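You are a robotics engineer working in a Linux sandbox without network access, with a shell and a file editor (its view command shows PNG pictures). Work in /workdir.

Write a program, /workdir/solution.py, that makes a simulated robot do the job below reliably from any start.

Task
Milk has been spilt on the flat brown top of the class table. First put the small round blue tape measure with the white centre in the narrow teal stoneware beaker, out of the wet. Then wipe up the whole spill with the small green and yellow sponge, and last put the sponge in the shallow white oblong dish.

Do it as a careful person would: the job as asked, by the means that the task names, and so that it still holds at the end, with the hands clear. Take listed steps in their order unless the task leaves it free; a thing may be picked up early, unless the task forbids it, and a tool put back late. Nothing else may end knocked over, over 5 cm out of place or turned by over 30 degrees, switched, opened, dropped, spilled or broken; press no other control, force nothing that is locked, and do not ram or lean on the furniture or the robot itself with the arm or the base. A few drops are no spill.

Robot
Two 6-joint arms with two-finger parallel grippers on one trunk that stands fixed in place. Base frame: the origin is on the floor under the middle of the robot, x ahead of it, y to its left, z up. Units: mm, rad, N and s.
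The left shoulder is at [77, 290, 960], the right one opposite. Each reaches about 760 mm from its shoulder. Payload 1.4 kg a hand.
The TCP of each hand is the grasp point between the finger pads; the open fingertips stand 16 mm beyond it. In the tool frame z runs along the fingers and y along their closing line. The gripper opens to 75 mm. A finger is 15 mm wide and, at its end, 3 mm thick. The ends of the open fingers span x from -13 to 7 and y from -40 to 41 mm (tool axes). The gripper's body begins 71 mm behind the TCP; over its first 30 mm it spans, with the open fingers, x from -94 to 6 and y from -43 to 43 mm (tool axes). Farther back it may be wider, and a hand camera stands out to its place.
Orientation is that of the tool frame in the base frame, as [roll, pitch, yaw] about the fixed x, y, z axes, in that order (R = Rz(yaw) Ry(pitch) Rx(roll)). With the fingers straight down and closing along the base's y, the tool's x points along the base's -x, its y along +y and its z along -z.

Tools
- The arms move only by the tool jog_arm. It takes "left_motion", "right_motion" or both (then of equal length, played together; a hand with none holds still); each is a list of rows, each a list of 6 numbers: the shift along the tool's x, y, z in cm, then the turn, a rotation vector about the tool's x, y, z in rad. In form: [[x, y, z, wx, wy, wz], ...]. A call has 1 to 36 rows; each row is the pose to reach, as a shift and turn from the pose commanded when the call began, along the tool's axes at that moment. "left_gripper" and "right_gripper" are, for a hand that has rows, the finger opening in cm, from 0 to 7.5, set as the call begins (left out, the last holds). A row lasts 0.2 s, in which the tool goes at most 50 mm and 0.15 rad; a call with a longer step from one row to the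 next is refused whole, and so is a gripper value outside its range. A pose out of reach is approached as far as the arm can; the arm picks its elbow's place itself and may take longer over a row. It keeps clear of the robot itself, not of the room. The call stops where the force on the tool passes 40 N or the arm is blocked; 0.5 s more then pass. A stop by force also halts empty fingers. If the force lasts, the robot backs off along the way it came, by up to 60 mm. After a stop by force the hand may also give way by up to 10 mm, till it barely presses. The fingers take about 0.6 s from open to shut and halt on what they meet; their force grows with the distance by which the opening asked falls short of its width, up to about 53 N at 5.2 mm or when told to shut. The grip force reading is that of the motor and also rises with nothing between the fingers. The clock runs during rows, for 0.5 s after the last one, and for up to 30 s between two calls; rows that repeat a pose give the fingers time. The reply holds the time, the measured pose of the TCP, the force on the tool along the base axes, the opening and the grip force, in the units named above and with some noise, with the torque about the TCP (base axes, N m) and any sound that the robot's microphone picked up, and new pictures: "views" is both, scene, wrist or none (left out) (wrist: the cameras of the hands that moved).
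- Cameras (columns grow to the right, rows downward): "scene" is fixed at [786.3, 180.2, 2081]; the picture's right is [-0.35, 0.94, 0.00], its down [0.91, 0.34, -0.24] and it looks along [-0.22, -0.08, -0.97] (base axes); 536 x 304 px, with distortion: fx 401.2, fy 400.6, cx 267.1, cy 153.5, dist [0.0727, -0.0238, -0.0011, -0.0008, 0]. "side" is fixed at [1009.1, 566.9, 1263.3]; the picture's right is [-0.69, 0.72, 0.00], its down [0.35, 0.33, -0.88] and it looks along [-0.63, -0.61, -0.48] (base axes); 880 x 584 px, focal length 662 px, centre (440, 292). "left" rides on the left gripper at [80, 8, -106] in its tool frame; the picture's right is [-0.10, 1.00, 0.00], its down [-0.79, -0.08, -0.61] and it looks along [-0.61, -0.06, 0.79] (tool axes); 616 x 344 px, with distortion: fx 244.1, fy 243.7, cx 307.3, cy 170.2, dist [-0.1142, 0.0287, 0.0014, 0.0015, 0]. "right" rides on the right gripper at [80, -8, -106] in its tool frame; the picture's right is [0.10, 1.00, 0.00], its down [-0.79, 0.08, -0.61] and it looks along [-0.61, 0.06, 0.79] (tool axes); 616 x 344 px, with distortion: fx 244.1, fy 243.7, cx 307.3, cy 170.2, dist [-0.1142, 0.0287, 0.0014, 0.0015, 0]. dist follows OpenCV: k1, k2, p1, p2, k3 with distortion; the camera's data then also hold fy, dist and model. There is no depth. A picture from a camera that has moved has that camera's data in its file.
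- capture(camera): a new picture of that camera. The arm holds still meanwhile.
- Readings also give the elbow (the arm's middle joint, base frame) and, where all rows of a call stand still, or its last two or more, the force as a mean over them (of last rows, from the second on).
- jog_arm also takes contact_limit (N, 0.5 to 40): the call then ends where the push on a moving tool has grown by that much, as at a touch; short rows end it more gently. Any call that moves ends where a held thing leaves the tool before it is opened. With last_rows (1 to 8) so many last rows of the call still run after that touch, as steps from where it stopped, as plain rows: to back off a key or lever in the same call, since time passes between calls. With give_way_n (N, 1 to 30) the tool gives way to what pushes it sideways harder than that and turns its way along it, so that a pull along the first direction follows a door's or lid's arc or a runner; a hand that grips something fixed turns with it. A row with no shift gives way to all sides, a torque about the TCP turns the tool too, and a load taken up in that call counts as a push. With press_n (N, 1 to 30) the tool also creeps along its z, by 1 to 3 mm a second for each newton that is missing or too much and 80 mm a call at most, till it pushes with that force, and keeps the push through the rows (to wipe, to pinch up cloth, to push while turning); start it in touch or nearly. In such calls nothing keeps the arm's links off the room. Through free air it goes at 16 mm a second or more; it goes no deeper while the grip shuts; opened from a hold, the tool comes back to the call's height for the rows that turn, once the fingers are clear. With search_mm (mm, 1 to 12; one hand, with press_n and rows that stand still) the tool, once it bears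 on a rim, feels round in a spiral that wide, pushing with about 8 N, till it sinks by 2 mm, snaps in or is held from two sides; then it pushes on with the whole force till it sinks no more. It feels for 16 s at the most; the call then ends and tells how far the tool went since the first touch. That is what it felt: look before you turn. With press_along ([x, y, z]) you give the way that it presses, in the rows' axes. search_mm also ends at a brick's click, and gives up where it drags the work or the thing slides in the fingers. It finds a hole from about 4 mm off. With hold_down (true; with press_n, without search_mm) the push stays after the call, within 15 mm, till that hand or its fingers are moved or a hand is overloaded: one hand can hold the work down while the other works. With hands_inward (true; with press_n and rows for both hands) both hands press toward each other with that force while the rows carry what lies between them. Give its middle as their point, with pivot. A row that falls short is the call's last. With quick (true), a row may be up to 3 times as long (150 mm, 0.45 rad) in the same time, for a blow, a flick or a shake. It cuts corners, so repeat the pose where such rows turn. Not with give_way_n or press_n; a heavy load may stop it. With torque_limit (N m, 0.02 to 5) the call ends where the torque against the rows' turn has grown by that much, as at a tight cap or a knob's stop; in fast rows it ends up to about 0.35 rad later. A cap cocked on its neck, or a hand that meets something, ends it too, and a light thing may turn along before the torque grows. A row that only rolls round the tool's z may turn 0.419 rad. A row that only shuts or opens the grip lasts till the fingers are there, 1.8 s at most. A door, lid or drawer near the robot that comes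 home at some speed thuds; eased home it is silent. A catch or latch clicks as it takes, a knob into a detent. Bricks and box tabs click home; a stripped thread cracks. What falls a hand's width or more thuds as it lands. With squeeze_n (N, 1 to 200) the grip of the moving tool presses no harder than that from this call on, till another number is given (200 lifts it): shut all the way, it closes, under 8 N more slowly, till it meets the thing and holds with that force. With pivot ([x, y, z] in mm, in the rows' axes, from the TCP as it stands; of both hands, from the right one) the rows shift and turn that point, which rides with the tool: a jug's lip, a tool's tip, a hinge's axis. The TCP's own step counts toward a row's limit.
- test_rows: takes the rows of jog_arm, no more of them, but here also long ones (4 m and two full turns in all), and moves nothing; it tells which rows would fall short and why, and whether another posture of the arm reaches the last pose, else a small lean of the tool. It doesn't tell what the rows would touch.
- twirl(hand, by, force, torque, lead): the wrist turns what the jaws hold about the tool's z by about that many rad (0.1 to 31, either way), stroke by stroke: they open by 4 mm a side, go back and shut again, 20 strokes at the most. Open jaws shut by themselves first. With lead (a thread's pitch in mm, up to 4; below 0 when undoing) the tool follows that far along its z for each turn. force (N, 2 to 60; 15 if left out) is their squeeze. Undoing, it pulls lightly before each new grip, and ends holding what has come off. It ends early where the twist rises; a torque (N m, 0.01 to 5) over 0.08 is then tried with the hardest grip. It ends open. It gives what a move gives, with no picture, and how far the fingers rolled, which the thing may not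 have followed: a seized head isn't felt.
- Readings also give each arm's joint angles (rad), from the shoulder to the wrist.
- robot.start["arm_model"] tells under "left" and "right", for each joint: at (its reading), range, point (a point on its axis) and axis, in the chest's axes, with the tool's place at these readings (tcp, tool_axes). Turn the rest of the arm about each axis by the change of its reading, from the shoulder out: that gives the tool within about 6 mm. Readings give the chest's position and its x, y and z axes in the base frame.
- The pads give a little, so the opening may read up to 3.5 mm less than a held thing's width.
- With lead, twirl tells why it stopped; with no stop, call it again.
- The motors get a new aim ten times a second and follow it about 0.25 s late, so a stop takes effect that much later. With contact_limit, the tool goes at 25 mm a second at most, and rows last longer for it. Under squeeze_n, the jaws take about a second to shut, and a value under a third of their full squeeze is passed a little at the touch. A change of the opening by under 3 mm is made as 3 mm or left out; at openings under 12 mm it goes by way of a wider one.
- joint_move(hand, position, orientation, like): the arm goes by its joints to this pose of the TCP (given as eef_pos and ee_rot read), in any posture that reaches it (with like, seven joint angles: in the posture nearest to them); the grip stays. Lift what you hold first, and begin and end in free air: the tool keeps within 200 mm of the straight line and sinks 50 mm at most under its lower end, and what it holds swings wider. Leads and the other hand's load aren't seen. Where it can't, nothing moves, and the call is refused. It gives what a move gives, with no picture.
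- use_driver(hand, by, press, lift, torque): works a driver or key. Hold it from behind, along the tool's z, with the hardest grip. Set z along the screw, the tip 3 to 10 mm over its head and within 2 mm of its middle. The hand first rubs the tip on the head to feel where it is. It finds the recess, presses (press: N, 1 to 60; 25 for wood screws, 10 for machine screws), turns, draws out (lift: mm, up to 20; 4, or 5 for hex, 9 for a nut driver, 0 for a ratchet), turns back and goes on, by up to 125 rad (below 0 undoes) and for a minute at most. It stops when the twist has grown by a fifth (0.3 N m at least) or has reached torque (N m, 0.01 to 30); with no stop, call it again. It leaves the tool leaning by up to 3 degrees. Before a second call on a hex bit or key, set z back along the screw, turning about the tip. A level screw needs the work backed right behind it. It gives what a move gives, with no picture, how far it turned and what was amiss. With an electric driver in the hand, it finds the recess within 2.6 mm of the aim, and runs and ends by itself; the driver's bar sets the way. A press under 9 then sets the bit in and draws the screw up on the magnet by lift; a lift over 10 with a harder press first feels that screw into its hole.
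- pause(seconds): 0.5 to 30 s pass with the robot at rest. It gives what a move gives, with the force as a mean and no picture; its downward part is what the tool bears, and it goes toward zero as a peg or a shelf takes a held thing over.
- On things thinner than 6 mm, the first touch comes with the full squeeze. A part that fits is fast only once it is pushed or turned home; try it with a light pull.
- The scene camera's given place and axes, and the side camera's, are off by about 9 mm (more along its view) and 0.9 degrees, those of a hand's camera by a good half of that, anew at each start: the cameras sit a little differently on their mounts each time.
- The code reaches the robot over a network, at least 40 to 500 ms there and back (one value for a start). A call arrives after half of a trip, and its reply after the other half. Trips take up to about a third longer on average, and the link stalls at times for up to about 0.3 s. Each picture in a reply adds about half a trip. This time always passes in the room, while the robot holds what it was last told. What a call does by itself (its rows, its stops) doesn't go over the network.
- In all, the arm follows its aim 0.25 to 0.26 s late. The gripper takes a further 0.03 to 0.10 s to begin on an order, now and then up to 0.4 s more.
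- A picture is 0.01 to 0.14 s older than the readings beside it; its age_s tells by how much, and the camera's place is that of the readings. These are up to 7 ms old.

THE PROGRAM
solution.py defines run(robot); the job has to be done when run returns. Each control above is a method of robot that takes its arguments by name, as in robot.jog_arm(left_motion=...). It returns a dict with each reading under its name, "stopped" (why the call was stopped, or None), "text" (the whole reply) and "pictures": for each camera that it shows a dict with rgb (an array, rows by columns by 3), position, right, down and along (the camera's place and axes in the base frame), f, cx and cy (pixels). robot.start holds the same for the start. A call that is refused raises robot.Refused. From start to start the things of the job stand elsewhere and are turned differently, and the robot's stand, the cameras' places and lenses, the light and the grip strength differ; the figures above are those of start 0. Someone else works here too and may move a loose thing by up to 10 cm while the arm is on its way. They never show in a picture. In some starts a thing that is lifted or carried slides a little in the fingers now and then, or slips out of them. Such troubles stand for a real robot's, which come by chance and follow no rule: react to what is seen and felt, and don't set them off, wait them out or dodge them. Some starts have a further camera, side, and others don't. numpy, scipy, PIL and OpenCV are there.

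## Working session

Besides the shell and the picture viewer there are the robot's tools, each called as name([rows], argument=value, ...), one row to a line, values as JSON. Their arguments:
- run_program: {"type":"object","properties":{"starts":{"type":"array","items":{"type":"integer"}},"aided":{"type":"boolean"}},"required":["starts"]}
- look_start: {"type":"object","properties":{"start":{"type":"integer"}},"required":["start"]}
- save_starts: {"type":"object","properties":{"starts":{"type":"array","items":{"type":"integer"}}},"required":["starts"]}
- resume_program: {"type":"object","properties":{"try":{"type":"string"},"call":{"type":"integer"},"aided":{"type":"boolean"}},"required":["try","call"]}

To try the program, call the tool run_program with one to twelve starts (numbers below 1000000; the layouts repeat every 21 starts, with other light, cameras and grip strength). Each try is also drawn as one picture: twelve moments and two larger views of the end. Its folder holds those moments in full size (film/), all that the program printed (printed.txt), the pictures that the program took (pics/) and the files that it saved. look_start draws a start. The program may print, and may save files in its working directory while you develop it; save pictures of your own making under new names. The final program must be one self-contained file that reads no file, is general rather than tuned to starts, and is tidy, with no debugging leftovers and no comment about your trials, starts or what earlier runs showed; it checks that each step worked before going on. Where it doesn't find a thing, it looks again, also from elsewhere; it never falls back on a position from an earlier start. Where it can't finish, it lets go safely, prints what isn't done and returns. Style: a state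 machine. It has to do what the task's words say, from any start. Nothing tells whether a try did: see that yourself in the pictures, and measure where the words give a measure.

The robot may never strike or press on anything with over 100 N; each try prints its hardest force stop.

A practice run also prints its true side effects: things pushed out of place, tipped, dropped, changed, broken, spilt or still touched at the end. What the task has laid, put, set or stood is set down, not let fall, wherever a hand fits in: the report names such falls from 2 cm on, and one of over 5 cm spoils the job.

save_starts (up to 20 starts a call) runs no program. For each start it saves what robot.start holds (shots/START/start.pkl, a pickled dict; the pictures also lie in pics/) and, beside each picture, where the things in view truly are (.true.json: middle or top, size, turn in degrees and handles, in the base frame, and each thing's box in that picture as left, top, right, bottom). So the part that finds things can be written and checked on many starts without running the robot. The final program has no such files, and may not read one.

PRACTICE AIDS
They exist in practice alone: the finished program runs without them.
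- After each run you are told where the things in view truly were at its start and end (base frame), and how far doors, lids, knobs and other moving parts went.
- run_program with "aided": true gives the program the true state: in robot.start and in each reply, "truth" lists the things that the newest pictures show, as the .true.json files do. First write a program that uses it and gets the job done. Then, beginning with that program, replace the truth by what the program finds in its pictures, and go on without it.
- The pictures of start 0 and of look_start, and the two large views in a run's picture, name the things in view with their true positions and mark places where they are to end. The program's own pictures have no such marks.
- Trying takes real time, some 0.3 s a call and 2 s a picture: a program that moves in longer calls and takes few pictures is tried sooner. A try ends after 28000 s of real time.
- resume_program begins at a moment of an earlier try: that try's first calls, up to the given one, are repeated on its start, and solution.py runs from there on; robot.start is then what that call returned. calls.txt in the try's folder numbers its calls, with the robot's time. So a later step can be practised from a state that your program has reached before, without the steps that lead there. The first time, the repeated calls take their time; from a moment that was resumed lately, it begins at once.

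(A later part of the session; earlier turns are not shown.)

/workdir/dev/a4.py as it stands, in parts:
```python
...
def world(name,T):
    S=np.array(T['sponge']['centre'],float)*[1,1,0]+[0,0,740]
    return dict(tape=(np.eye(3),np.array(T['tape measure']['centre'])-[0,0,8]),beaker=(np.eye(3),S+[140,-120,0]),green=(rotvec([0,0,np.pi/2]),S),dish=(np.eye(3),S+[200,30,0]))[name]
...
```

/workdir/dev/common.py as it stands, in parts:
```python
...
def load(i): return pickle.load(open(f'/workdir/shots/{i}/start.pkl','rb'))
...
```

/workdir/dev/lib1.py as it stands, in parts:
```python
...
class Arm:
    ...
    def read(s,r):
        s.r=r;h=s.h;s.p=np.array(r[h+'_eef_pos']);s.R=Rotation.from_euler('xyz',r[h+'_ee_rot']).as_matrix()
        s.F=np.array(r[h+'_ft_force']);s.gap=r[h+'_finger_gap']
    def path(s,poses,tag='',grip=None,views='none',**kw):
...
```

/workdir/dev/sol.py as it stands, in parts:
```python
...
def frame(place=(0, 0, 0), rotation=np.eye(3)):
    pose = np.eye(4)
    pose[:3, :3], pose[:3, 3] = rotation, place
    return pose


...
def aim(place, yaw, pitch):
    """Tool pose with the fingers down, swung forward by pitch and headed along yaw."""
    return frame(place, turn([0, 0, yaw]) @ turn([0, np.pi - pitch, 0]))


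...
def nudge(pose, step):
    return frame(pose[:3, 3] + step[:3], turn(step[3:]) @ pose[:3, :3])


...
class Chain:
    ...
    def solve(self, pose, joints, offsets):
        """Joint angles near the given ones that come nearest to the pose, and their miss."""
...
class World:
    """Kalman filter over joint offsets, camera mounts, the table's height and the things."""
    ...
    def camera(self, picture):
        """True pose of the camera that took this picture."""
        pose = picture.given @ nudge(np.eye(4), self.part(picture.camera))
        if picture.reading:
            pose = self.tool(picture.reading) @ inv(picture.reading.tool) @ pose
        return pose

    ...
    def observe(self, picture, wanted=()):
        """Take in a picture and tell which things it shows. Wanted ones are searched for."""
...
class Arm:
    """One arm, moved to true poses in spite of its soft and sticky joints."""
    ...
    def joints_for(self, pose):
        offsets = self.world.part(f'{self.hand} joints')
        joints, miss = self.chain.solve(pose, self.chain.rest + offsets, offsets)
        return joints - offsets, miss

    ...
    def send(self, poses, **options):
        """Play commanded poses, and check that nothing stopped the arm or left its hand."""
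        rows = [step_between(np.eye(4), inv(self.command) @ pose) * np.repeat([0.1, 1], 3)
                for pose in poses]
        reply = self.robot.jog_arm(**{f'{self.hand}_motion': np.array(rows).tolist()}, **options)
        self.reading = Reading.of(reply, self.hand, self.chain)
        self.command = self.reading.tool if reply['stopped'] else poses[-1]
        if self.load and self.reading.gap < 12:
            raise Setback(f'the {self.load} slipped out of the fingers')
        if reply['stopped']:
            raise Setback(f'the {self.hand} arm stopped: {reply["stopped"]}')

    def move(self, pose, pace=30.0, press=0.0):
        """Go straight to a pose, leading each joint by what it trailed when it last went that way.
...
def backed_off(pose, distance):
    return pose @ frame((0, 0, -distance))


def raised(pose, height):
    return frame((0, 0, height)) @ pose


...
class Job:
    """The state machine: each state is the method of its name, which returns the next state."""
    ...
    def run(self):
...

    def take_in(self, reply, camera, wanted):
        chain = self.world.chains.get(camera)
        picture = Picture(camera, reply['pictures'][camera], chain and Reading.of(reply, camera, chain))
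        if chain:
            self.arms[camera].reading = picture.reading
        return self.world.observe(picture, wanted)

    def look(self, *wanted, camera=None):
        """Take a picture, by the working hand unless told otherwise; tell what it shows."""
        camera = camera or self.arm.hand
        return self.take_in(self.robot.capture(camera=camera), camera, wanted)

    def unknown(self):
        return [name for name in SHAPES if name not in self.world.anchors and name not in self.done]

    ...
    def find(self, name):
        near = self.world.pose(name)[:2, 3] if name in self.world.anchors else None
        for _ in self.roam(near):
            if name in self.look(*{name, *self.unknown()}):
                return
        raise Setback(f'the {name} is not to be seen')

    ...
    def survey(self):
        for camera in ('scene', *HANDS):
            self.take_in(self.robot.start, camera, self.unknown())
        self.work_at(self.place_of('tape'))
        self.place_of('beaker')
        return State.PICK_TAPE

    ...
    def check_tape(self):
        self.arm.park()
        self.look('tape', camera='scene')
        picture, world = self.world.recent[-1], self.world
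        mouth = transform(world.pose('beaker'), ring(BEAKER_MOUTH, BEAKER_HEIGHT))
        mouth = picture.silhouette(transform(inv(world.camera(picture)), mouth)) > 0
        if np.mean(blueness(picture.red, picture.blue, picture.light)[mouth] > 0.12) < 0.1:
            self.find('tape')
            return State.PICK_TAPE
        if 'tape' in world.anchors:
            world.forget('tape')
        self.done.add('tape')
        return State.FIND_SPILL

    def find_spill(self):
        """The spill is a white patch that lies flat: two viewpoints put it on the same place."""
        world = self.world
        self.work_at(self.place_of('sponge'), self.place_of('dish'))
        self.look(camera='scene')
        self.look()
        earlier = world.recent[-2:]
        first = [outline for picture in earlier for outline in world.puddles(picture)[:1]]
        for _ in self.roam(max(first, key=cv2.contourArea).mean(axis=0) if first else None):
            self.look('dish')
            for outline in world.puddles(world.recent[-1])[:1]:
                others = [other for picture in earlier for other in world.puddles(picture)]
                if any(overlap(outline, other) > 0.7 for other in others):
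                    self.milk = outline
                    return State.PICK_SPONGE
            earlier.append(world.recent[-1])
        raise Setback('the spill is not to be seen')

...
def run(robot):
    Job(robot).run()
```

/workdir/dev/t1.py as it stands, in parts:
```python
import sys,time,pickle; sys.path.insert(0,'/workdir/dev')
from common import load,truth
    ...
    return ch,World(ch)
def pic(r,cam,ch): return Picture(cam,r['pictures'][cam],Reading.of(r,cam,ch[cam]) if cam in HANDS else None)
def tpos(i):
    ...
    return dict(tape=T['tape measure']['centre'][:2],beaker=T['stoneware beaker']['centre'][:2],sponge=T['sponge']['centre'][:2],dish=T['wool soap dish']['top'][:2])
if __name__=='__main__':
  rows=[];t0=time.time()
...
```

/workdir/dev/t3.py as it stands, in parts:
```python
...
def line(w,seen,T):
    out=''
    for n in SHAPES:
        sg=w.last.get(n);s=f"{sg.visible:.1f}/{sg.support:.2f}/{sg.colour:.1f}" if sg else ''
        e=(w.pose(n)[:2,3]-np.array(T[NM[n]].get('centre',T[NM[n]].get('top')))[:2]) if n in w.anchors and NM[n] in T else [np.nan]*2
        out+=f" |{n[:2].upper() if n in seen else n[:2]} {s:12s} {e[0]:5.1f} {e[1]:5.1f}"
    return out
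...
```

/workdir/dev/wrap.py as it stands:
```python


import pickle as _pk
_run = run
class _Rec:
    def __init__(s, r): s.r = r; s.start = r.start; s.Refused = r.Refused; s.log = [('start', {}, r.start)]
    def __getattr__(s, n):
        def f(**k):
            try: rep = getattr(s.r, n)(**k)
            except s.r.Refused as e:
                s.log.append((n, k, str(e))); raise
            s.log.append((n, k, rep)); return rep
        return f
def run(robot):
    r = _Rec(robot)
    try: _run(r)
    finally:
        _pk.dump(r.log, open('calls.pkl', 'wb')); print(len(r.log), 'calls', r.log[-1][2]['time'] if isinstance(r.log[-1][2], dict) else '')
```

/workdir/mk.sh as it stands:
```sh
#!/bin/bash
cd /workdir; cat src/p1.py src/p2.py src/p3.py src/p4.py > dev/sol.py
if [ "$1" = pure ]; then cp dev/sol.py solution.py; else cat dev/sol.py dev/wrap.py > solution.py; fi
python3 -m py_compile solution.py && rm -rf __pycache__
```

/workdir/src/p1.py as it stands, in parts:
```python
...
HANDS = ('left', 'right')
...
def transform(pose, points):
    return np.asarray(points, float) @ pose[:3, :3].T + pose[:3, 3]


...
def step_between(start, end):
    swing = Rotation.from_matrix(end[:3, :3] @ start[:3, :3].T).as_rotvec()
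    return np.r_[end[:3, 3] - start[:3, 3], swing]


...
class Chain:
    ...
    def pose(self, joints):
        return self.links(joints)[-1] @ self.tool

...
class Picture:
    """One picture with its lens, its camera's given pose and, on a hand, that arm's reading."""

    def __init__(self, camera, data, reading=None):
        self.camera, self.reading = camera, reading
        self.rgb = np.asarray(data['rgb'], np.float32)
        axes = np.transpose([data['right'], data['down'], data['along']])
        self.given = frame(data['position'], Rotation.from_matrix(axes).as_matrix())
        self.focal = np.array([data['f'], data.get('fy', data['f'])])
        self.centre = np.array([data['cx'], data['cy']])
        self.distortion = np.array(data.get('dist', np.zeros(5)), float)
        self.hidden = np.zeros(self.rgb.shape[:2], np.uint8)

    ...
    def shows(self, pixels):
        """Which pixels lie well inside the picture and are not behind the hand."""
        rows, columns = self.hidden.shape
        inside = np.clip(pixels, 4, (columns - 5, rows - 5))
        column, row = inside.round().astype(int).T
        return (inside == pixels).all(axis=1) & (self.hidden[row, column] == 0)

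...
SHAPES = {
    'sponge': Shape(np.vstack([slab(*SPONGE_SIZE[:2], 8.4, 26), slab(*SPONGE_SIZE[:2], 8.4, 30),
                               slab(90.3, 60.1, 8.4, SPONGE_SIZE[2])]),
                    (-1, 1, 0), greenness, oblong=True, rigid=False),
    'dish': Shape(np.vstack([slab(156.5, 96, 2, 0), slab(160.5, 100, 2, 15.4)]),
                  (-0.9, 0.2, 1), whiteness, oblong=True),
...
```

run_program(starts=[1], aided=true)

```text
start 1: the program crashed; ended at 6 s after 3 calls; force stops 0; side effects: sponge was laid on the spill, not wiped over it; picture: runs/008_start1/film.png
truly, at the start (base frame, mm): tape measure middle [408.0, -194.0, 748.0], turned 111.0 degrees; stoneware beaker middle [650.0, -50.0, 783.0], turned 0.0 degrees; sponge middle [510.0, 70.0, 756.0]; wool soap dish top [710.0, 100.0, 746.0], turned 0.0 degrees; cotton reel middle [479.0, -67.0, 763.0], turned -25.0 degrees; punch needle pack middle [552.0, -211.0, 752.0], turned -35.0 degrees; marker pen middle [585.0, -73.0, 749.0], turned -60.0 degrees; yarn ball middle [674.0, -175.0, 780.0], turned 10.0 degrees
truly, at the end (base frame, mm): tape measure middle [408.0, -194.0, 748.0], turned 111.0 degrees; stoneware beaker middle [650.0, -50.0, 783.0], turned 0.0 degrees; sponge middle [510.0, 70.0, 756.0]; wool soap dish top [710.0, 100.0, 746.0], turned 0.0 degrees; cotton reel middle [479.0, -67.0, 763.0], turned -25.0 degrees; punch needle pack middle [552.0, -211.0, 752.0], turned -35.0 degrees; marker pen middle [585.0, -73.0, 749.0], turned -60.0 degrees; yarn ball middle [674.0, -175.0, 780.0], turned 10.0 degrees; yarn ball middle [699.0, -285.0, 780.0], turned -15.0 degrees; yarn ball middle [775.0, -84.0, 780.0], turned -20.0 degrees
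Traceback (most recent call last):
  File "solution.py", line 1224, in run
    try: _run(r)
         ~~~~^^^
  File "solution.py", line 1208, in run
    Job(robot).run()
    ~~~~~~~~~~~~~~^^
  File "solution.py", line 956, in run
    state = getattr(self, state.name.lower())()
  File "solution.py", line 1059, in pick_tape
    self.pick('tape', tape_grasp, squeeze=25, widths=(47, 57))
    ~~~~~~~~~^^^^^^^^^^^^^^^^^^^^^^^^^^^^^^^^^^^^^^^^^^^^^^^^^
  File "solution.py", line 1034, in pick
    if name not in self.look(name):
                   ~~~~~~~~~^^^^^^
  File "solution.py", line 982, in look
    return self.take_in(self.robot.capture(camera=camera), camera, wanted)
           ~~~~~~~~~~~~^^^^^^^^^^^^^^^^^^^^^^^^^^^^^^^^^^^^^^^^^^^^^^^^^^^
  File "solution.py", line 974, in take_in
    picture = Picture(camera, reply['pictures'][camera], chain and Reading.of(reply, camera, chain))
                                                                   ~~~~~~~~~~^^^^^^^^^^^^^^^^^^^^^^
  File "solution.py", line 138, in of
    rotation = Rotation.from_euler('xyz', reply[f'{hand}_ee_rot']).as_matrix()
                                          ~~~~~^^^^^^^^^^^^^^^^^^
KeyError: 'right_ee_rot'

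During handling of the above exception, another exception occurred:

Traceback (most recent call last):
  File "solution.py", line 1226, in run
    _pk.dump(r.log, open('calls.pkl', 'wb')); print(len(r.log), 'calls', r.log[-1][2]['time'] if isinstance(r.log[-1][2], dict) else '')
                                                                         ~~~~~~~~~~~~^^^^^^^^
KeyError: 'time'
```

```bash
cd /workdir; python3 - <<'EOF'
s=open('src/p4.py').read()
a=s.index("    def take_in(");b=s.index("    def unknown(")
s=s[:a]+'''    def look(self, *wanted):
        """Take a picture with the working hand; tell which things it shows."""
        arm = self.arm
        reply = arm.send([arm.command], views='wrist')
        return self.world.observe(Picture(arm.hand, reply, arm.reading), wanted)

    def look_down(self, *wanted):
        """The same with the camera over the scene."""
        return self.world.observe(Picture('scene', self.robot.capture(camera='scene')), wanted)

'''+s[b:]
s=s.replace("""        for camera in ('scene', *HANDS):
            self.take_in(self.robot.start, camera, self.unknown())
""","""        self.look_down(*self.unknown())
        for hand, arm in self.arms.items():
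            self.world.observe(Picture(hand, self.robot.start, arm.reading), self.unknown())
""")
s=s.replace("self.look_down(*self.unknown())\n        for hand","self.world.observe(Picture('scene', self.robot.start), self.unknown())\n        for hand")
s=s.replace("self.look('tape', camera='scene')","self.look_down('tape')").replace("self.look(camera='scene')","self.look_down()")
s=s.replace("self.look(*{name, *self.unknown()})","self.look(*dict.fromkeys([name] + self.unknown()))")
open('src/p4.py','w').write(s)
s=open('src/p3.py').read()
s=s.replace("""arm stopped: {reply["stopped"]}')
""","""arm stopped: {reply["stopped"]}')
        return reply
""")
open('src/p3.py','w').write(s)
s=open('src/p1.py').read()
s=s.replace("""    def __init__(self, camera, data, reading=None):
        self.camera, self.reading = camera, reading
""","""    def __init__(self, camera, reply, reading=None):
        self.camera, self.reading, data = camera, reading, reply['pictures'][camera]
""")
open('src/p1.py','w').write(s)
s=open('dev/wrap.py').read()
s=s.replace("r.log[-1][2]['time']","r.log[-1][2].get('time')")
open('dev/wrap.py','w').write(s)
s=open('dev/t1.py').read()
s=s.replace("Picture(cam,r['pictures'][cam],","Picture(cam,r,")
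open('dev/t1.py','w').write(s)
EOF
./mk.sh
cat > dev/rp.py <<'EOF'
"""replay a recorded try open-loop, with a trace: rp.py RUN [first last]"""
import sys,glob,pickle,time
sys.path.insert(0,'/workdir/dev')
import sol
from sol import *
np.set_printoptions(precision=1,suppress=True,linewidth=220)
NM={'tape':'tape measure','beaker':'stoneware beaker','sponge':'sponge','dish':'wool soap dish'}
class End(BaseException): pass
class Fake:
    class Refused(Exception): pass
    def __init__(s,log): s.log=log;s.start=log[0][2];s.i=0;s.T={};s.note(s.start);s.dev=0
    def note(s,r):
        s.fresh={t['name']:t for t in r.get('truth',[])} if r.get('pictures') else {};s.T.update(s.fresh)
    def __getattr__(s,n):
        def f(**k):
            s.i+=1
            if s.i>=len(s.log) or s.log[s.i][0]!=n: raise End
            _,k0,r=s.log[s.i]
            if set(k0)!=set(k): print('DIVERGED at',s.i,set(k0),set(k));raise End
            if isinstance(r,str): raise s.Refused(r)
            s.note(r);return r
        return f
def replay(run,lo=0,hi=9999,moves=True,quiet=False,hook=None):
    f=glob.glob(f'/workdir/runs/{run}/calls.pkl')[0];R=Fake(pickle.load(open(f,'rb')));job=Job(R);w=job.world;last={}
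    P=lambda *a:(not quiet) and lo<=R.i<=hi and print(f'{R.i:3d}',*a)
    def wrap(o,n,g): f0=getattr(o,n);setattr(o,n,lambda *a,**k:g(f0,*a,**k))
    s0=World.sight
    def sight(self,p,n,margin=None):
        sg=s0(self,p,n,margin)
        if margin is None or (sg and (not last.get(n) or sg.support>last[n].support)): last[n]=sg
        return sg
    World.sight=sight
    def obs(f0,p,wanted=()):
        last.clear();seen=f0(p,wanted);out='';p.call=R.i;p.sightings=dict(last);p.seen=seen
        for n in SHAPES:
            sg=last.get(n)
            if not sg and n not in wanted: continue
            s=f"{sg.visible:.1f}/{sg.support:.2f}/{sg.colour:.1f}" if sg else '-';e=''
            if n in seen and NM[n] in R.T:
                t=R.T[NM[n]];e=transform(w.pose(n),(0,0,{'tape':8,'beaker':43,'sponge':16,'dish':6}[n]))-t.get('centre',t.get('top'))
            out+=f" |{n[:2].upper() if n in seen else n[:2]} {s} {e}"
        P('   look',p.camera[0],out)
        if hook: hook(job,R,p)
        return seen
    wrap(w,'observe',obs)
    def mv(a):
        def g(f0,pose,pace=30.,press=0.):
            try: f0(pose,pace,press)
            finally:
                e=step_between(pose,a.pose);z=pose[:3,2]
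                if moves: P(f"{R.log[min(R.i,len(R.log)-1)][2].get('time',0):5.1f}",a.hand[0],pose[:3,3].round(),f'y{np.degrees(np.arctan2(-pose[0,1],pose[1,1])):.0f} p{np.degrees(np.arccos(-z[2])):.0f}','err',e[:3],np.degrees(e[3:]).round(),'gap',a.reading.gap,f'press {press}' if press else '')
        return g
    for a in job.arms.values(): wrap(a,'move',mv(a))
    for st in State: wrap(job,st.name.lower(),lambda f0,n=st.name:(P('==',n),f0())[1])
    def film(f0,*a): v=f0(*a);P('   film',v);return v
    wrap(w,'film',film)
    try: job.run()
    except End: pass
    finally: World.sight=s0
    return job,R
if __name__=='__main__':
    a=[x for x in sys.argv[2:] if x!='-m'];replay(sys.argv[1],*map(int,a),moves='-m' not in sys.argv)
EOF
```

```text
(no output)
```

run_program(starts=[1], aided=true)

```text
start 1: the program ran to its end; ended at 117 s after 66 calls; force stops 0; side effects: sponge was laid on the spill, not wiped over it; picture: runs/009_start1/film.png
truly, at the start (base frame, mm): tape measure middle [408.0, -194.0, 748.0], turned 111.0 degrees; stoneware beaker middle [650.0, -50.0, 783.0], turned 0.0 degrees; sponge middle [510.0, 70.0, 756.0]; wool soap dish top [710.0, 100.0, 746.0], turned 0.0 degrees; cotton reel middle [479.0, -67.0, 763.0], turned -25.0 degrees; punch needle pack middle [552.0, -211.0, 752.0], turned -35.0 degrees; marker pen middle [585.0, -73.0, 749.0], turned -60.0 degrees; yarn ball middle [674.0, -175.0, 780.0], turned 10.0 degrees
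truly, at the end (base frame, mm): tape measure middle [650.0, -50.0, 758.0], turned 101.0 degrees; stoneware beaker middle [650.0, -50.0, 783.0], turned -1.0 degrees; sponge middle [502.0, 71.0, 756.0]; wool soap dish top [710.0, 100.0, 746.0], turned 0.0 degrees; punch needle pack middle [552.0, -211.0, 752.0], turned -35.0 degrees; cotton reel middle [479.0, -67.0, 763.0], turned -25.0 degrees; yarn ball middle [699.0, -285.0, 780.0], turned -15.0 degrees; yarn ball middle [674.0, -175.0, 780.0], turned 10.0 degrees; marker pen middle [585.0, -73.0, 749.0], turned -60.0 degrees
truly, parts that move: straw mobile turns from -90 (shut) to 90 (open) degrees: 0 at the start, 0 to 0 on the way, 0 at the end
WIPE: there is no room to wipe
WIPE: there is no room to wipe
WIPE: there is no room to wipe
WIPE: there is no room to wipe
WIPE: there is no room to wipe
WIPE: there is no room to wipe
WIPE: there is no room to wipe
WIPE: there is no room to wipe
WIPE: there is no room to wipe
WIPE: there is no room to wipe
WIPE: there is no room to wipe
WIPE: there is no room to wipe
WIPE: there is no room to wipe
WIPE: there is no room to wipe
Not done: the milk is not wiped up.
Not done: the sponge is not in the dish.
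67 calls 117.4
```

```bash
cd /workdir; python3 dev/rp.py 009_start1 | grep -v "WIPE\|RECOVER"
```

```text
  0 == SURVEY
  0    look s  |SP 1.0/0.99/1.0 [5.4 3.6 1.6] |DI 1.0/0.99/1.0 [5.  1.  1.6] |BE 1.0/0.81/0.8 [4.1 2.5 1.6] |TA 1.0/0.96/1.0 [1.2 2.  1.6]
  0    look l  |SP 1.0/1.00/1.0 [ 3.3 -3.1  2.1] |DI 0.4/1.00/1.0 [ 2.9 -4.2  2.2] |BE 0.4/0.80/1.0 [ 1.6 -3.3  2.1] |TA 1.0/1.00/0.9 [ 1.  -3.8  2.1]
  0    look r  |SP 0.8/1.00/1.0 [-0.7 -1.7  0.9] |be 0.3/1.00/1.0  |TA 1.0/0.97/0.9 [-2.4 -2.4  0.9]
  1   3.2 l [330. 330. 981.] y-0 p0 err [-0.8  2.1 -0.4] [-0.  0.  0.] gap 74.9 
  1 == PICK_TAPE
  2   5.7 r [ 370. -219.  901.] y32 p15 err [-0.9  0.1 -3.5] [-0.  1.  0.] gap 74.9 
  3    look r  |di 0.3/1.00/1.0  |BE 0.5/0.97/1.0 [-2.6 -8.2 -0.3] |TA 1.0/0.96/0.9 [-5.7 -6.4 -0.2]
  4   8.3 r [ 366. -222.  900.] y31 p15 err [-0.6 -0.3 -0.9] [-0.  0. -0.] gap 74.9 
  5  10.2 r [ 382. -213.  832.] y31 p15 err [0.7 2.5 0.3] [ 0. -0.  0.] gap 74.9 
  6    look r  |TA 1.0/0.99/0.9 [-8.8 -4.1  0.2]
  7  12.9 r [ 388. -204.  789.] y30 p15 err [ 0.1 -3.3  1.7] [0. 0. 0.] gap 74.9 
  8    look r  |TA 1.0/1.00/0.9 [-9.9 -4.1  0.3]
  9  15.6 r [ 395. -200.  756.] y31 p15 err [-2.  -0.1  0.5] [-0.  0. -0.] gap 74.9 
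 10  16.7 r [ 395. -200.  756.] y31 p15 err [-1.6 -1.8  0.6] [-0.  0.  0.] gap 74.9 
 11  17.9 r [ 395. -200.  756.] y31 p15 err [2.6 1.7 1.2] [ 0. -0. -0.] gap 74.9 
 12  19.0 r [ 395. -200.  756.] y31 p15 err [ 2.1 -0.3  1.3] [ 0. -0. -0.] gap 74.9 
 13  20.2 r [ 395. -200.  756.] y31 p15 err [1.6 0.7 0.4] [ 0. -0.  0.] gap 74.9 
 14    look r  |TA 1.0/0.99/0.9 [-10.7  -4.9  -0.1]
 16  26.8 r [ 396. -199.  870.] y31 p15 err [-0.3  1.2 -1.6] [0. 0. 0.] gap 51.7 
 16 == PUT_TAPE
 17  29.2 r [564. -92. 931.] y22 p39 err [ 0.9 -3.2 -2. ] [-0. -0. -0.] gap 51.7 
 18    look r  |SP 0.5/1.00/1.0 [-5.8 -6.8 -1.5] |DI 1.0/0.85/1.0 [-6.2 -9.8 -3.5] |BE 1.0/0.85/1.0 [-8.4 -9.4 -1.8] |TA 0.7/1.00/0.9 [-8.2 -8.2 -1.3]
 19  32.3 r [638. -61. 878.] y22 p39 err [ 0.7  1.4 -2.4] [ 0. -0.  0.] gap 51.7 
 20    look r  |DI 1.0/0.81/0.9 [-5.1 -8.5 -4.7] |BE 0.6/0.80/1.0 [-7.6 -8.5 -3. ] |TA 0.7/1.00/0.9 [-5.3 -7.4 -3.2]
 21  35.0 r [638. -61. 848.] y23 p39 err [-4.5 -5.2 -8.3] [-1.  2. -0.] gap 51.7 
 22  36.8 r [638. -61. 848.] y23 p39 err [ 6.7  2.6 13.9] [ 1. -2.  0.] gap 51.7 
 23  38.8 r [638. -61. 848.] y23 p39 err [-8.7 -4.5 -9.9] [-1.  2.  0.] gap 51.7 
 24  40.1 r [638. -61. 848.] y23 p39 err [2.2 1.1 3. ] [ 0. -1.  0.] gap 51.7 
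 25  41.5 r [638. -61. 848.] y23 p39 err [3.2 0.8 7.8] [ 0. -1. -0.] gap 51.7 
 26    look r  |DI 0.9/0.78/0.9 [-5.1 -8.7 -4.7] |BE 0.6/0.73/1.0 [-7.7 -9.2 -3. ] |TA 0.7/1.00/0.9 [-5.2 -8.1 -2.9]
 27  44.5 r [638. -61. 836.] y22 p39 err [ -3.7  -0.3 -13.5] [-0.  1.  0.] gap 51.7 
 28  45.8 r [638. -61. 836.] y22 p39 err [-3.1 -0.2 -1.6] [-0.  1. -0.] gap 51.7 
 29  47.3 r [638. -61. 836.] y22 p39 err [-0.3 -1.   3.2] [-0.  0. -0.] gap 51.7 
 30  48.4 r [638. -61. 836.] y22 p39 err [2.7 0.3 4.2] [ 0. -1. -0.] gap 51.7 
 31  49.5 r [638. -61. 836.] y22 p39 err [-1.1  0.4 -1.5] [-0.  0.  0.] gap 51.7 
 32  50.8 r [638. -61. 828.] y22 p39 err [4.4 1.  6.7] [ 0. -1. -0.] gap 51.7 
 33  51.9 r [638. -61. 828.] y22 p39 err [-0.6 -0.6 -2.3] [-0. -0. -0.] gap 51.7 
 34  53.1 r [638. -61. 828.] y22 p39 err [-1.9 -1.  -2.4] [-0.  0. -0.] gap 51.7 
 35  54.2 r [638. -61. 828.] y22 p39 err [-0.1 -0.4 -0.1] [ 0.  0. -0.] gap 51.7 
 36    look r  |DI 0.9/0.78/0.9 [-4.8 -8.7 -4.8] |BE 0.7/0.85/1.0 [-7.8 -9.9 -3. ] |TA 0.7/0.71/0.9 [-1.9 -7.5  1.8]
 39  60.4 r [638. -61. 879.] y23 p39 err [0.8 1.  5.6] [ 0. -1.  0.] gap 39.8 
 40 == CHECK_TAPE
 41  65.8 r [ 330. -330.  977.] y-0 p0 err [ 0.2  1.7 -1.9] [0. 1. 0.] gap 74.6 
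 42    look s  |SP 1.0/0.97/1.0 [-4.7 -6.2 -2.8] |DI 1.0/0.97/1.0 [-5.  -8.7 -2.8] |be 1.0/0.56/1.0  |ta 1.0/0.51/0.9 
 42 == FIND_SPILL
 43    look s  |SP 1.0/0.99/1.0 [-4.7 -6.2 -2.7] |DI 1.0/0.99/1.0 [-5.1 -8.7 -2.7] |be 1.0/0.60/1.0 
 44    look l  |SP 1.0/0.99/1.0 [ -4.8 -10.   -1.5] |BE 0.8/0.87/1.0 [ -8.4 -10.8  -2.1]
 45  71.2 l [545. 109. 930.] y-21 p25 err [-1.7  0.2  0.9] [-0.  0.  0.] gap 74.9 
 46    look l  |SP 0.5/1.00/1.0 [ -2.  -13.3  -2. ] |DI 1.0/0.99/1.0 [ -3.7 -17.   -4.3] |BE 0.8/0.98/1.0 [ -6.4 -14.9  -2.5]
 46 == PICK_SPONGE
 47  76.0 l [510. 161. 874.] y-91 p42 err [-1.9 -4.1 -2. ] [-0.  0. -1.] gap 74.9 
 48    look l  |SP 1.0/0.97/1.0 [ -1.8 -13.7  -1.5] |DI 0.4/1.00/1.0 [ -2.4 -18.1  -4. ] |BE 0.8/0.80/1.0 [ -5.6 -16.3  -2. ]
 49  78.4 l [511. 161. 874.] y-91 p42 err [ 0.3  0.5 -0.4] [ 0.  0. -0.] gap 74.9 
 50  80.3 l [510. 114. 822.] y-91 p42 err [ 1.3 -1.2  3. ] [-0. -0. -0.] gap 74.9 
 51    look l  |SP 1.0/0.93/1.0 [ -1.9 -12.2  -0.4] |BE 0.7/0.66/1.0 [ -5.9 -16.3  -1.1]
 52  83.0 l [509.  85. 790.] y-91 p42 err [-1.3 -1.7  0.2] [-0. -0. -0.] gap 74.9 
 53    look l  |SP 1.0/0.92/1.0 [ -1.3 -10.7  -0.2] |di 0.2/0.92/0.9  |BE 0.6/0.70/1.0 [ -5.9 -16.4  -1. ]
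 54  85.7 l [509.  63. 764.] y-91 p42 err [-3.3 -0.8 -1.7] [ 0.  0. -0.] gap 74.9 
 55  87.0 l [509.  63. 764.] y-91 p42 err [ 3.8 -0.6  2.8] [-0. -0.  0.] gap 74.9 
 56  88.4 l [509.  63. 764.] y-91 p42 err [ 0.9 -0.8  1.2] [-0. -0. -0.] gap 74.9 
 57  89.5 l [509.  63. 764.] y-91 p42 err [-0.3 -0.3  0.4] [-0. -0. -0.] gap 74.9 
 58    look l  |SP 0.7/0.94/0.8 [-0.8 -9.9 -0.7] |di 0.2/1.00/0.9  |BE 0.5/0.86/1.0 [ -5.5 -16.1  -1.5]
 60  98.6 l [508.  61. 869.] y-92 p42 err [-2.2  0.1 -4.8] [ 0.  0. -0.] gap 30.7 
 60 == GIVE_UP
 61 104.6 l [508.  62. 869.] y-91 p42 err [-1.3  0.4 -1.1] [0. 0. 0.] gap 30.7 
 62 106.8 l [508.  62. 784.] y-91 p42 err [-1.1  0.5 -0.1] [0. 0. 0.] gap 30.7 
 63 108.7 l [508.  62. 764.] y-91 p42 err [-2.7  1.   1.3] [0. 1. 0.] gap 30.7 press 1.0
 64 == FINISH
 65 112.8 l [505.  63. 869.] y-91 p42 err [ 1.  -0.3  2.2] [-0. -0. -0.] gap 74.9 
 66 117.4 l [330. 330. 979.] y-0 p0 err [-0.2 -0.   3. ] [-0.  0. -0.] gap 74.9 
Not done: the milk is not wiped up.
Not done: the sponge is not in the dish.
```

View /workdir/runs/009_start1/film.png

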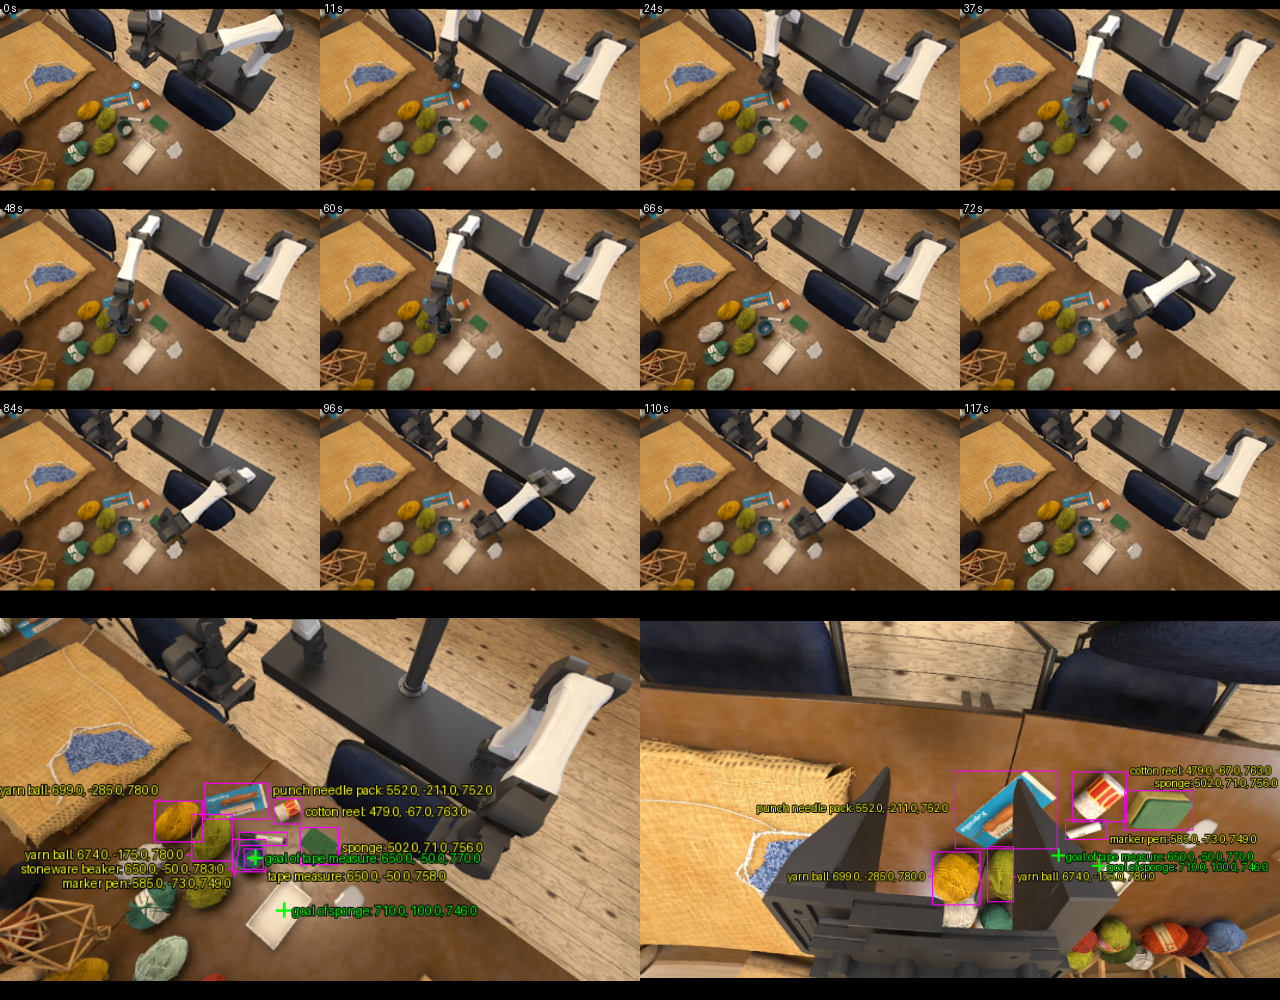

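```bash
cd /workdir; cat > dev/j1.py <<'EOF'
from rp import *
import sol
np.set_printoptions(precision=2)
m0=Arm.move
lo,hi=int(sys.argv[2]),int(sys.argv[3])
def move(self,pose,pace=30.,press=0.):
    q0=self.reading.joints.copy();g=self.joints_for(pose)[0];m0(self,pose,pace,press)
    c=self.chain.solve(self.command,self.reading.joints,np.zeros(6))[0]
    if lo<=self.robot.i<=hi: print(self.robot.i,'want',np.degrees(g-q0),'moved',np.degrees(self.reading.joints-q0),'cmd-read',np.degrees(c-self.reading.joints),'elb',g[2].round(2))
Arm.move=move
job,R=replay(sys.argv[1],quiet=True)
print(job.milk.min(0),job.milk.max(0))
EOF
python3 dev/j1.py 009_start1 7 39; cat runs/009_start1/calls.txt | sed -n 21,26p | cut -c1-400
```

```text
7 want [ 0.91  7.37  1.21 -8.58  1.08  1.7 ] moved [ 0.4   7.22  1.03 -7.91  0.8   1.09] cmd-read [ 0.4   0.46  0.05 -0.01  0.68  0.62] elb 2.08
9 want [ 0.93  6.61 -0.08 -7.04  0.32  0.64] moved [ 1.2   6.47  0.06 -6.82  0.63  0.92] cmd-read [ 0.12  0.61 -0.49 -0.23  0.36  0.35] elb 2.08
10 want [-0.28  0.14 -0.14 -0.22 -0.31 -0.27] moved [-0.4   0.    0.    0.11 -0.23 -0.4 ] cmd-read [-0.27  0.75 -0.63 -0.56 -0.4  -0.43] elb 2.08
11 want [ 0.12  0.14 -0.14 -0.33 -0.08  0.13] moved [ 0.29  0.23 -0.46 -0.52  0.    0.29] cmd-read [-0.04  0.66 -0.31 -0.38 -0.49  0.19] elb 2.08
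12 want [-0.16 -0.09  0.32  0.18 -0.08 -0.16] moved [-0.29 -0.11  0.    0.34 -0.06 -0.11] cmd-read [-0.14 -0.66  0.37  0.08 -0.51 -0.47] elb 2.08
13 want [ 0.12  0.02  0.32 -0.16 -0.03 -0.04] moved [ 0.17  0.23  0.   -0.11  0.   -0.11] cmd-read [-0.09  0.46  0.68 -0.42 -0.54 -0.4 ] elb 2.08
16 want [ -0.04 -14.54  -9.62  24.15  -0.04  -0.07] moved [  0.   -14.21  -9.68  24.12  -0.4   -0.23] cmd-read [-0.18 -0.99 -0.25  0.11 -0.18 -0.23] elb 1.91
17 want [  5.73  18.97 -36.1   -7.21   3.95  13.95] moved [  5.39  18.79 -35.29  -8.02   3.95  13.81] cmd-read [ 0.25  0.62 -1.04  0.37  0.36  0.34] elb 1.28
19 want [  0.52  26.84 -37.38  10.29  -0.03   0.47] moved [  0.63  26.81 -36.55   9.22  -0.06   0.63] cmd-read [ 0.14  0.66 -1.88  1.18 -0.15  0.18] elb 0.64
21 want [-0.04 -0.25  5.69 -5.78  0.09 -0.16] moved [-0.34  0.29  5.73 -4.53  0.17 -0.23] cmd-read [ 0.13 -1.53  0.64 -0.87  0.28 -0.16] elb 0.76
22 want [ 0.3  -0.54 -0.04 -1.26 -0.09  0.07] moved [ 0.23 -1.09 -1.09 -1.78 -0.17  0.23] cmd-read [ 0.21 -0.98 -0.83 -0.35 -0.07  0.02] elb 0.76
23 want [ 0.07  0.55  1.05  0.52  0.09 -0.16] moved [ 0.11  0.52  2.46  1.6   0.17 -0.34] cmd-read [ 0.17  0.68 -0.74  0.08  0.19  0.03] elb 0.76
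24 want [-0.04  0.03 -1.41 -1.08 -0.09  0.19] moved [ 0.06  0.17 -2.12 -1.03  0.11  0.11] cmd-read [ 0.03  0.55 -0.11 -0.41 -0.27  0.09] elb 0.76
25 want [-0.1  -0.14  0.71 -0.05 -0.2   0.07] moved [-0.06 -0.06 -0.57  0.4  -0.11  0.  ] cmd-read [-0.01 -1.06  0.51 -0.85 -0.35  0.17] elb 0.76
27 want [-0.13  0.06  3.85 -3.05 -0.09  0.07] moved [-0.11  0.69  5.21 -4.18 -0.29  0.23] cmd-read [-0.03 -0.1  -0.82  0.26 -0.16  0.  ] elb 0.81
28 want [-0.02 -0.63 -1.36  1.13  0.2  -0.16] moved [ 0.11 -0.69 -1.2   1.66  0.17 -0.11] cmd-read [-0.16 -1.   -0.28 -0.44  0.22 -0.02] elb 0.81
29 want [-0.13  0.06 -0.16 -0.53  0.02 -0.05] moved [-0.11  0.06 -0.97  0.63  0.11  0.  ] cmd-read [-0.18 -0.07  0.52 -0.88  0.13 -0.07] elb 0.81
30 want [-0.02  0.    0.81 -1.16 -0.09 -0.05] moved [-0.11  0.    0.06 -1.2  -0.11  0.11] cmd-read [-0.09 -0.08 -0.1  -0.84 -0.13 -0.23] elb 0.81
31 want [ 0.1   0.    0.76  0.04  0.02 -0.16] moved [ 0.23  0.11  0.74  0.17  0.   -0.34] cmd-read [ 0.04 -0.19 -0.09 -0.56  0.15 -0.04] elb 0.81
32 want [-0.13  0.26  1.11 -1.61  0.02  0.18] moved [-0.11  0.23  0.29 -1.89  0.23  0.11] cmd-read [-0.1  -0.15  0.73 -0.56 -0.06  0.07] elb 0.82
33 want [-0.02  0.03  0.83  0.28 -0.21  0.07] moved [ 0.    0.06  1.32 -0.06 -0.11  0.  ] cmd-read [-0.12 -0.18  0.24 -0.22 -0.22  0.14] elb 0.82
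34 want [-0.02 -0.03 -0.49  0.34 -0.09  0.07] moved [ 0.    0.   -0.23  0.46  0.    0.  ] cmd-read [-0.14 -1.03  0.27 -0.34 -0.32  0.21] elb 0.82
35 want [-0.02 -0.03 -0.26 -0.12 -0.09  0.07] moved [-0.11 -0.06 -0.11 -0.29 -0.11  0.11] cmd-read [-0.04 -1.    0.12 -0.39 -0.29  0.16] elb 0.82
39 want [-0.02 -0.9  -9.76 10.66  0.03 -0.09] moved [ 0.   -1.83 -8.71  9.68  0.   -0.11] cmd-read [ 0.02 -0.07 -0.93  0.63 -0.26 -0.02] elb 0.66
WIPE: there is no room to wipe
WIPE: there is no room to wipe
WIPE: there is no room to wipe
WIPE: there is no room to wipe
WIPE: there is no room to wipe
WIPE: there is no room to wipe
WIPE: there is no room to wipe
WIPE: there is no room to wipe
WIPE: there is no room to wipe
WIPE: there is no room to wipe
WIPE: there is no room to wipe
WIPE: there is no room to wipe
WIPE: there is no room to wipe
WIPE: there is no room to wipe
Not done: the milk is not wiped up.
Not done: the sponge is not in the dish.
[ 550.03 -128.14] [606.38 -41.38]
21 35.0 s jog_arm
22 36.8 s jog_arm
23 38.8 s jog_arm
24 40.1 s jog_arm
25 41.5 s jog_arm
26 42.4 s jog_arm
```

```bash
cd /workdir; cat > dev/e6.py <<'EOF'


import pickle
def run(robot):
    job=Job(robot);a=job.arms['left'];rng=np.random.default_rng(0);OUT=[]
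    def move(pose,pace,jump,gain=1.0,dither=False,hold=1):
        goal=a.joints_for(pose)[0];q=a.reading.joints
        o=a.chain.solve(a.command,q,np.zeros(6))[0]-q;s=np.sign(goal-q)
        if jump is not None: o=s*np.maximum(s*o,jump*a.FRICTION)
        aimed=q+gain*(goal-q)+o
        step=step_between(a.command,a.chain.pose(aimed))
        n=int(np.clip(np.ceil(max(norm(step[:3])/pace,norm(step[3:])/min(.1,pace/200))),1,28))
        rows=[nudge(a.command,k/n*step) for k in range(1,n+1)]
        a.send(rows+[rows[-1]]*hold)
    def dmove(pose,pace,st):
        goal=a.joints_for(pose)[0];aimed=goal+st['b']
        step=step_between(a.command,a.chain.pose(aimed));n=int(np.clip(np.ceil(max(norm(step[:3])/pace,norm(step[3:])/.1)),1,24))
        rows=[nudge(a.command,k/n*step) for k in range(1,n+1)]
        for amp in(1.3,-1.1,.9,-.7,.5): rows+=[a.chain.pose(aimed+amp*a.FRICTION*[1,1,-1,1,1,1])]*2
        a.send(rows+[a.chain.pose(aimed)]);st['b']=st['b']+.7*(goal-a.reading.joints)
    for name,base in(('far',aim((690,260,830),radians(-3),radians(44))),('near',aim((410,250,790),radians(-8),radians(15)))):
        for var in('j.6','j.9','plain','dith'):
          for rep in range(2):
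            a.move(backed_off(base,130));a.move(backed_off(raised(base,40),10));st={'b':np.zeros(6)}
            for h in(25,10,0):
                pose=frame(np.r_[rng.normal(0,1.5,2),h])@base
                for it in range(3):
                    if var=='dith': dmove(pose,6,st)
                    else: move(pose,5,{'j.6':.6,'j.9':.9,'plain':None}[var])
                    OUT.append((name,var,h,it,step_between(pose,a.pose),a.reading.joints[2]))
    pickle.dump(OUT,open('out.pkl','wb'))
EOF
cat dev/sol.py dev/e6.py > solution.py
cat > dev/s6.py <<'EOF'
import pickle,glob,sys,numpy as np
np.set_printoptions(precision=1,suppress=True,linewidth=200)
O=sum([pickle.load(open(f,'rb')) for f in glob.glob(f'/workdir/runs/{sys.argv[1]}*/out.pkl')],[])
for n in dict.fromkeys(o[0] for o in O):
  for v in dict.fromkeys(o[1] for o in O):
    print(n,f'{v:6s}',end=' ')
    for h in dict.fromkeys(o[2] for o in O):
      for it in sorted({o[3] for o in O}):
        E=np.array([o[4] for o in O if o[:4]==(n,v,h,it)]);print(f"{np.sqrt((E[:,:2]**2).sum(1).mean()):.1f}/{np.sqrt((E[:,2]**2).mean()):.1f}",end=' ')
      print('|',end=' ')
    print()
print(O[0][5])
EOF
```

```text
(no output)
```

run_program(starts=[1,3,5], aided=true)

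```text
start 1: the program ran to its end; ended at 338 s after 176 calls; force stops 0; side effects: sponge was laid on the spill, not wiped over it; picture: runs/010_start1/film.png
truly, at the start (base frame, mm): tape measure middle [408.0, -194.0, 748.0], turned 111.0 degrees; stoneware beaker middle [650.0, -50.0, 783.0], turned 0.0 degrees; sponge middle [510.0, 70.0, 756.0]; wool soap dish top [710.0, 100.0, 746.0], turned 0.0 degrees; cotton reel middle [479.0, -67.0, 763.0], turned -25.0 degrees; punch needle pack middle [552.0, -211.0, 752.0], turned -35.0 degrees; marker pen middle [585.0, -73.0, 749.0], turned -60.0 degrees; yarn ball middle [674.0, -175.0, 780.0], turned 10.0 degrees
truly, at the end (base frame, mm): tape measure middle [408.0, -194.0, 748.0], turned 111.0 degrees; stoneware beaker middle [650.0, -50.0, 783.0], turned 0.0 degrees; sponge middle [510.0, 70.0, 756.0]; wool soap dish top [710.0, 100.0, 746.0], turned 0.0 degrees; stacking chair middle [463.0, 150.0, 414.0], turned 90.0 degrees; cotton reel middle [479.0, -67.0, 763.0], turned -25.0 degrees; wool soap dish middle [710.0, 100.0, 748.0], turned 0.0 degrees; punch needle pack middle [552.0, -211.0, 752.0], turned -35.0 degrees; marker pen middle [585.0, -73.0, 749.0], turned -60.0 degrees; yarn ball middle [674.0, -175.0, 780.0], turned 10.0 degrees

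start 3: the program ran to its end; ended at 347 s after 176 calls; force stops 0; side effects: sponge was laid on the spill, not wiped over it; picture: runs/010_start3/film.png
truly, at the start (base frame, mm): tape measure middle [398.0, -191.0, 748.0], turned -76.0 degrees; stoneware beaker middle [650.0, -50.0, 783.0], turned 0.0 degrees; sponge middle [510.0, 70.0, 756.0]; wool soap dish top [710.0, 100.0, 746.0], turned 0.0 degrees; cotton reel middle [479.0, -67.0, 763.0], turned -25.0 degrees; punch needle pack middle [552.0, -211.0, 752.0], turned -35.0 degrees
truly, at the end (base frame, mm): tape measure middle [398.0, -191.0, 748.0], turned -76.0 degrees; stoneware beaker middle [650.0, -50.0, 783.0], turned 0.0 degrees; sponge middle [510.0, 70.0, 756.0]; wool soap dish top [710.0, 100.0, 746.0], turned 0.0 degrees; stacking chair middle [463.0, 150.0, 414.0], turned 90.0 degrees; cotton reel middle [479.0, -67.0, 763.0], turned -25.0 degrees; wool soap dish middle [710.0, 100.0, 748.0], turned 0.0 degrees; marker pen middle [585.0, -73.0, 749.0], turned -60.0 degrees; punch needle pack middle [552.0, -211.0, 752.0], turned -35.0 degrees

start 5: the program ran to its end; ended at 310 s after 176 calls; force stops 0; side effects: sponge was laid on the spill, not wiped over it; picture: runs/010_start5/film.png
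truly, at the start (base frame, mm): tape measure middle [399.0, -163.0, 748.0], turned 75.0 degrees; stoneware beaker middle [650.0, -50.0, 783.0], turned 0.0 degrees; sponge middle [510.0, 70.0, 756.0]; wool soap dish top [710.0, 100.0, 746.0], turned 0.0 degrees; cotton reel middle [479.0, -67.0, 763.0], turned -25.0 degrees; marker pen middle [585.0, -73.0, 749.0], turned -60.0 degrees; punch needle pack middle [552.0, -211.0, 752.0], turned -35.0 degrees
truly, at the end (base frame, mm): tape measure middle [399.0, -163.0, 748.0], turned 75.0 degrees; stoneware beaker middle [650.0, -50.0, 783.0], turned 0.0 degrees; sponge middle [510.0, 70.0, 756.0]; wool soap dish top [710.0, 100.0, 746.0], turned 0.0 degrees; stacking chair middle [463.0, 150.0, 414.0], turned 90.0 degrees; cotton reel middle [479.0, -67.0, 763.0], turned -25.0 degrees; wool soap dish middle [710.0, 100.0, 748.0], turned 0.0 degrees; marker pen middle [585.0, -73.0, 749.0], turned -60.0 degrees
```

```bash
cd /workdir; python3 dev/s6.py 010
```

```text
far j.6    4.8/6.0 1.6/4.5 1.3/1.8 | 1.4/3.5 1.7/3.1 1.7/3.1 | 1.6/4.1 1.4/1.6 1.3/1.9 | 
far j.9    4.3/5.7 2.4/5.3 1.7/2.6 | 1.2/2.2 2.1/3.2 2.3/5.1 | 1.5/1.8 2.1/4.0 2.8/4.4 | 
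far plain  2.3/3.5 1.7/2.1 1.9/4.8 | 1.7/6.2 1.5/3.7 1.1/2.2 | 2.0/6.9 2.1/3.9 1.4/4.1 | 
far dith   1.0/2.2 1.1/3.1 1.5/2.4 | 2.1/3.9 1.6/2.8 1.9/3.2 | 2.0/3.6 1.2/3.1 1.7/2.9 | 
near j.6    1.4/0.9 1.9/0.9 1.4/0.7 | 0.8/1.3 1.7/1.3 1.5/0.9 | 1.3/1.2 2.3/1.4 1.5/0.8 | 
near j.9    1.6/1.9 1.6/1.6 1.7/1.0 | 2.0/1.3 2.2/1.8 1.7/1.0 | 1.9/0.8 2.0/1.3 1.6/0.8 | 
near plain  2.1/1.0 1.3/1.2 1.3/1.6 | 2.6/3.6 1.0/0.9 1.0/1.5 | 1.6/1.6 1.2/1.2 1.6/1.4 | 
near dith   1.4/1.2 0.7/0.9 1.1/0.6 | 1.1/0.4 0.8/0.8 1.2/0.7 | 1.6/0.9 1.3/1.0 1.1/0.6 | 
0.887
```

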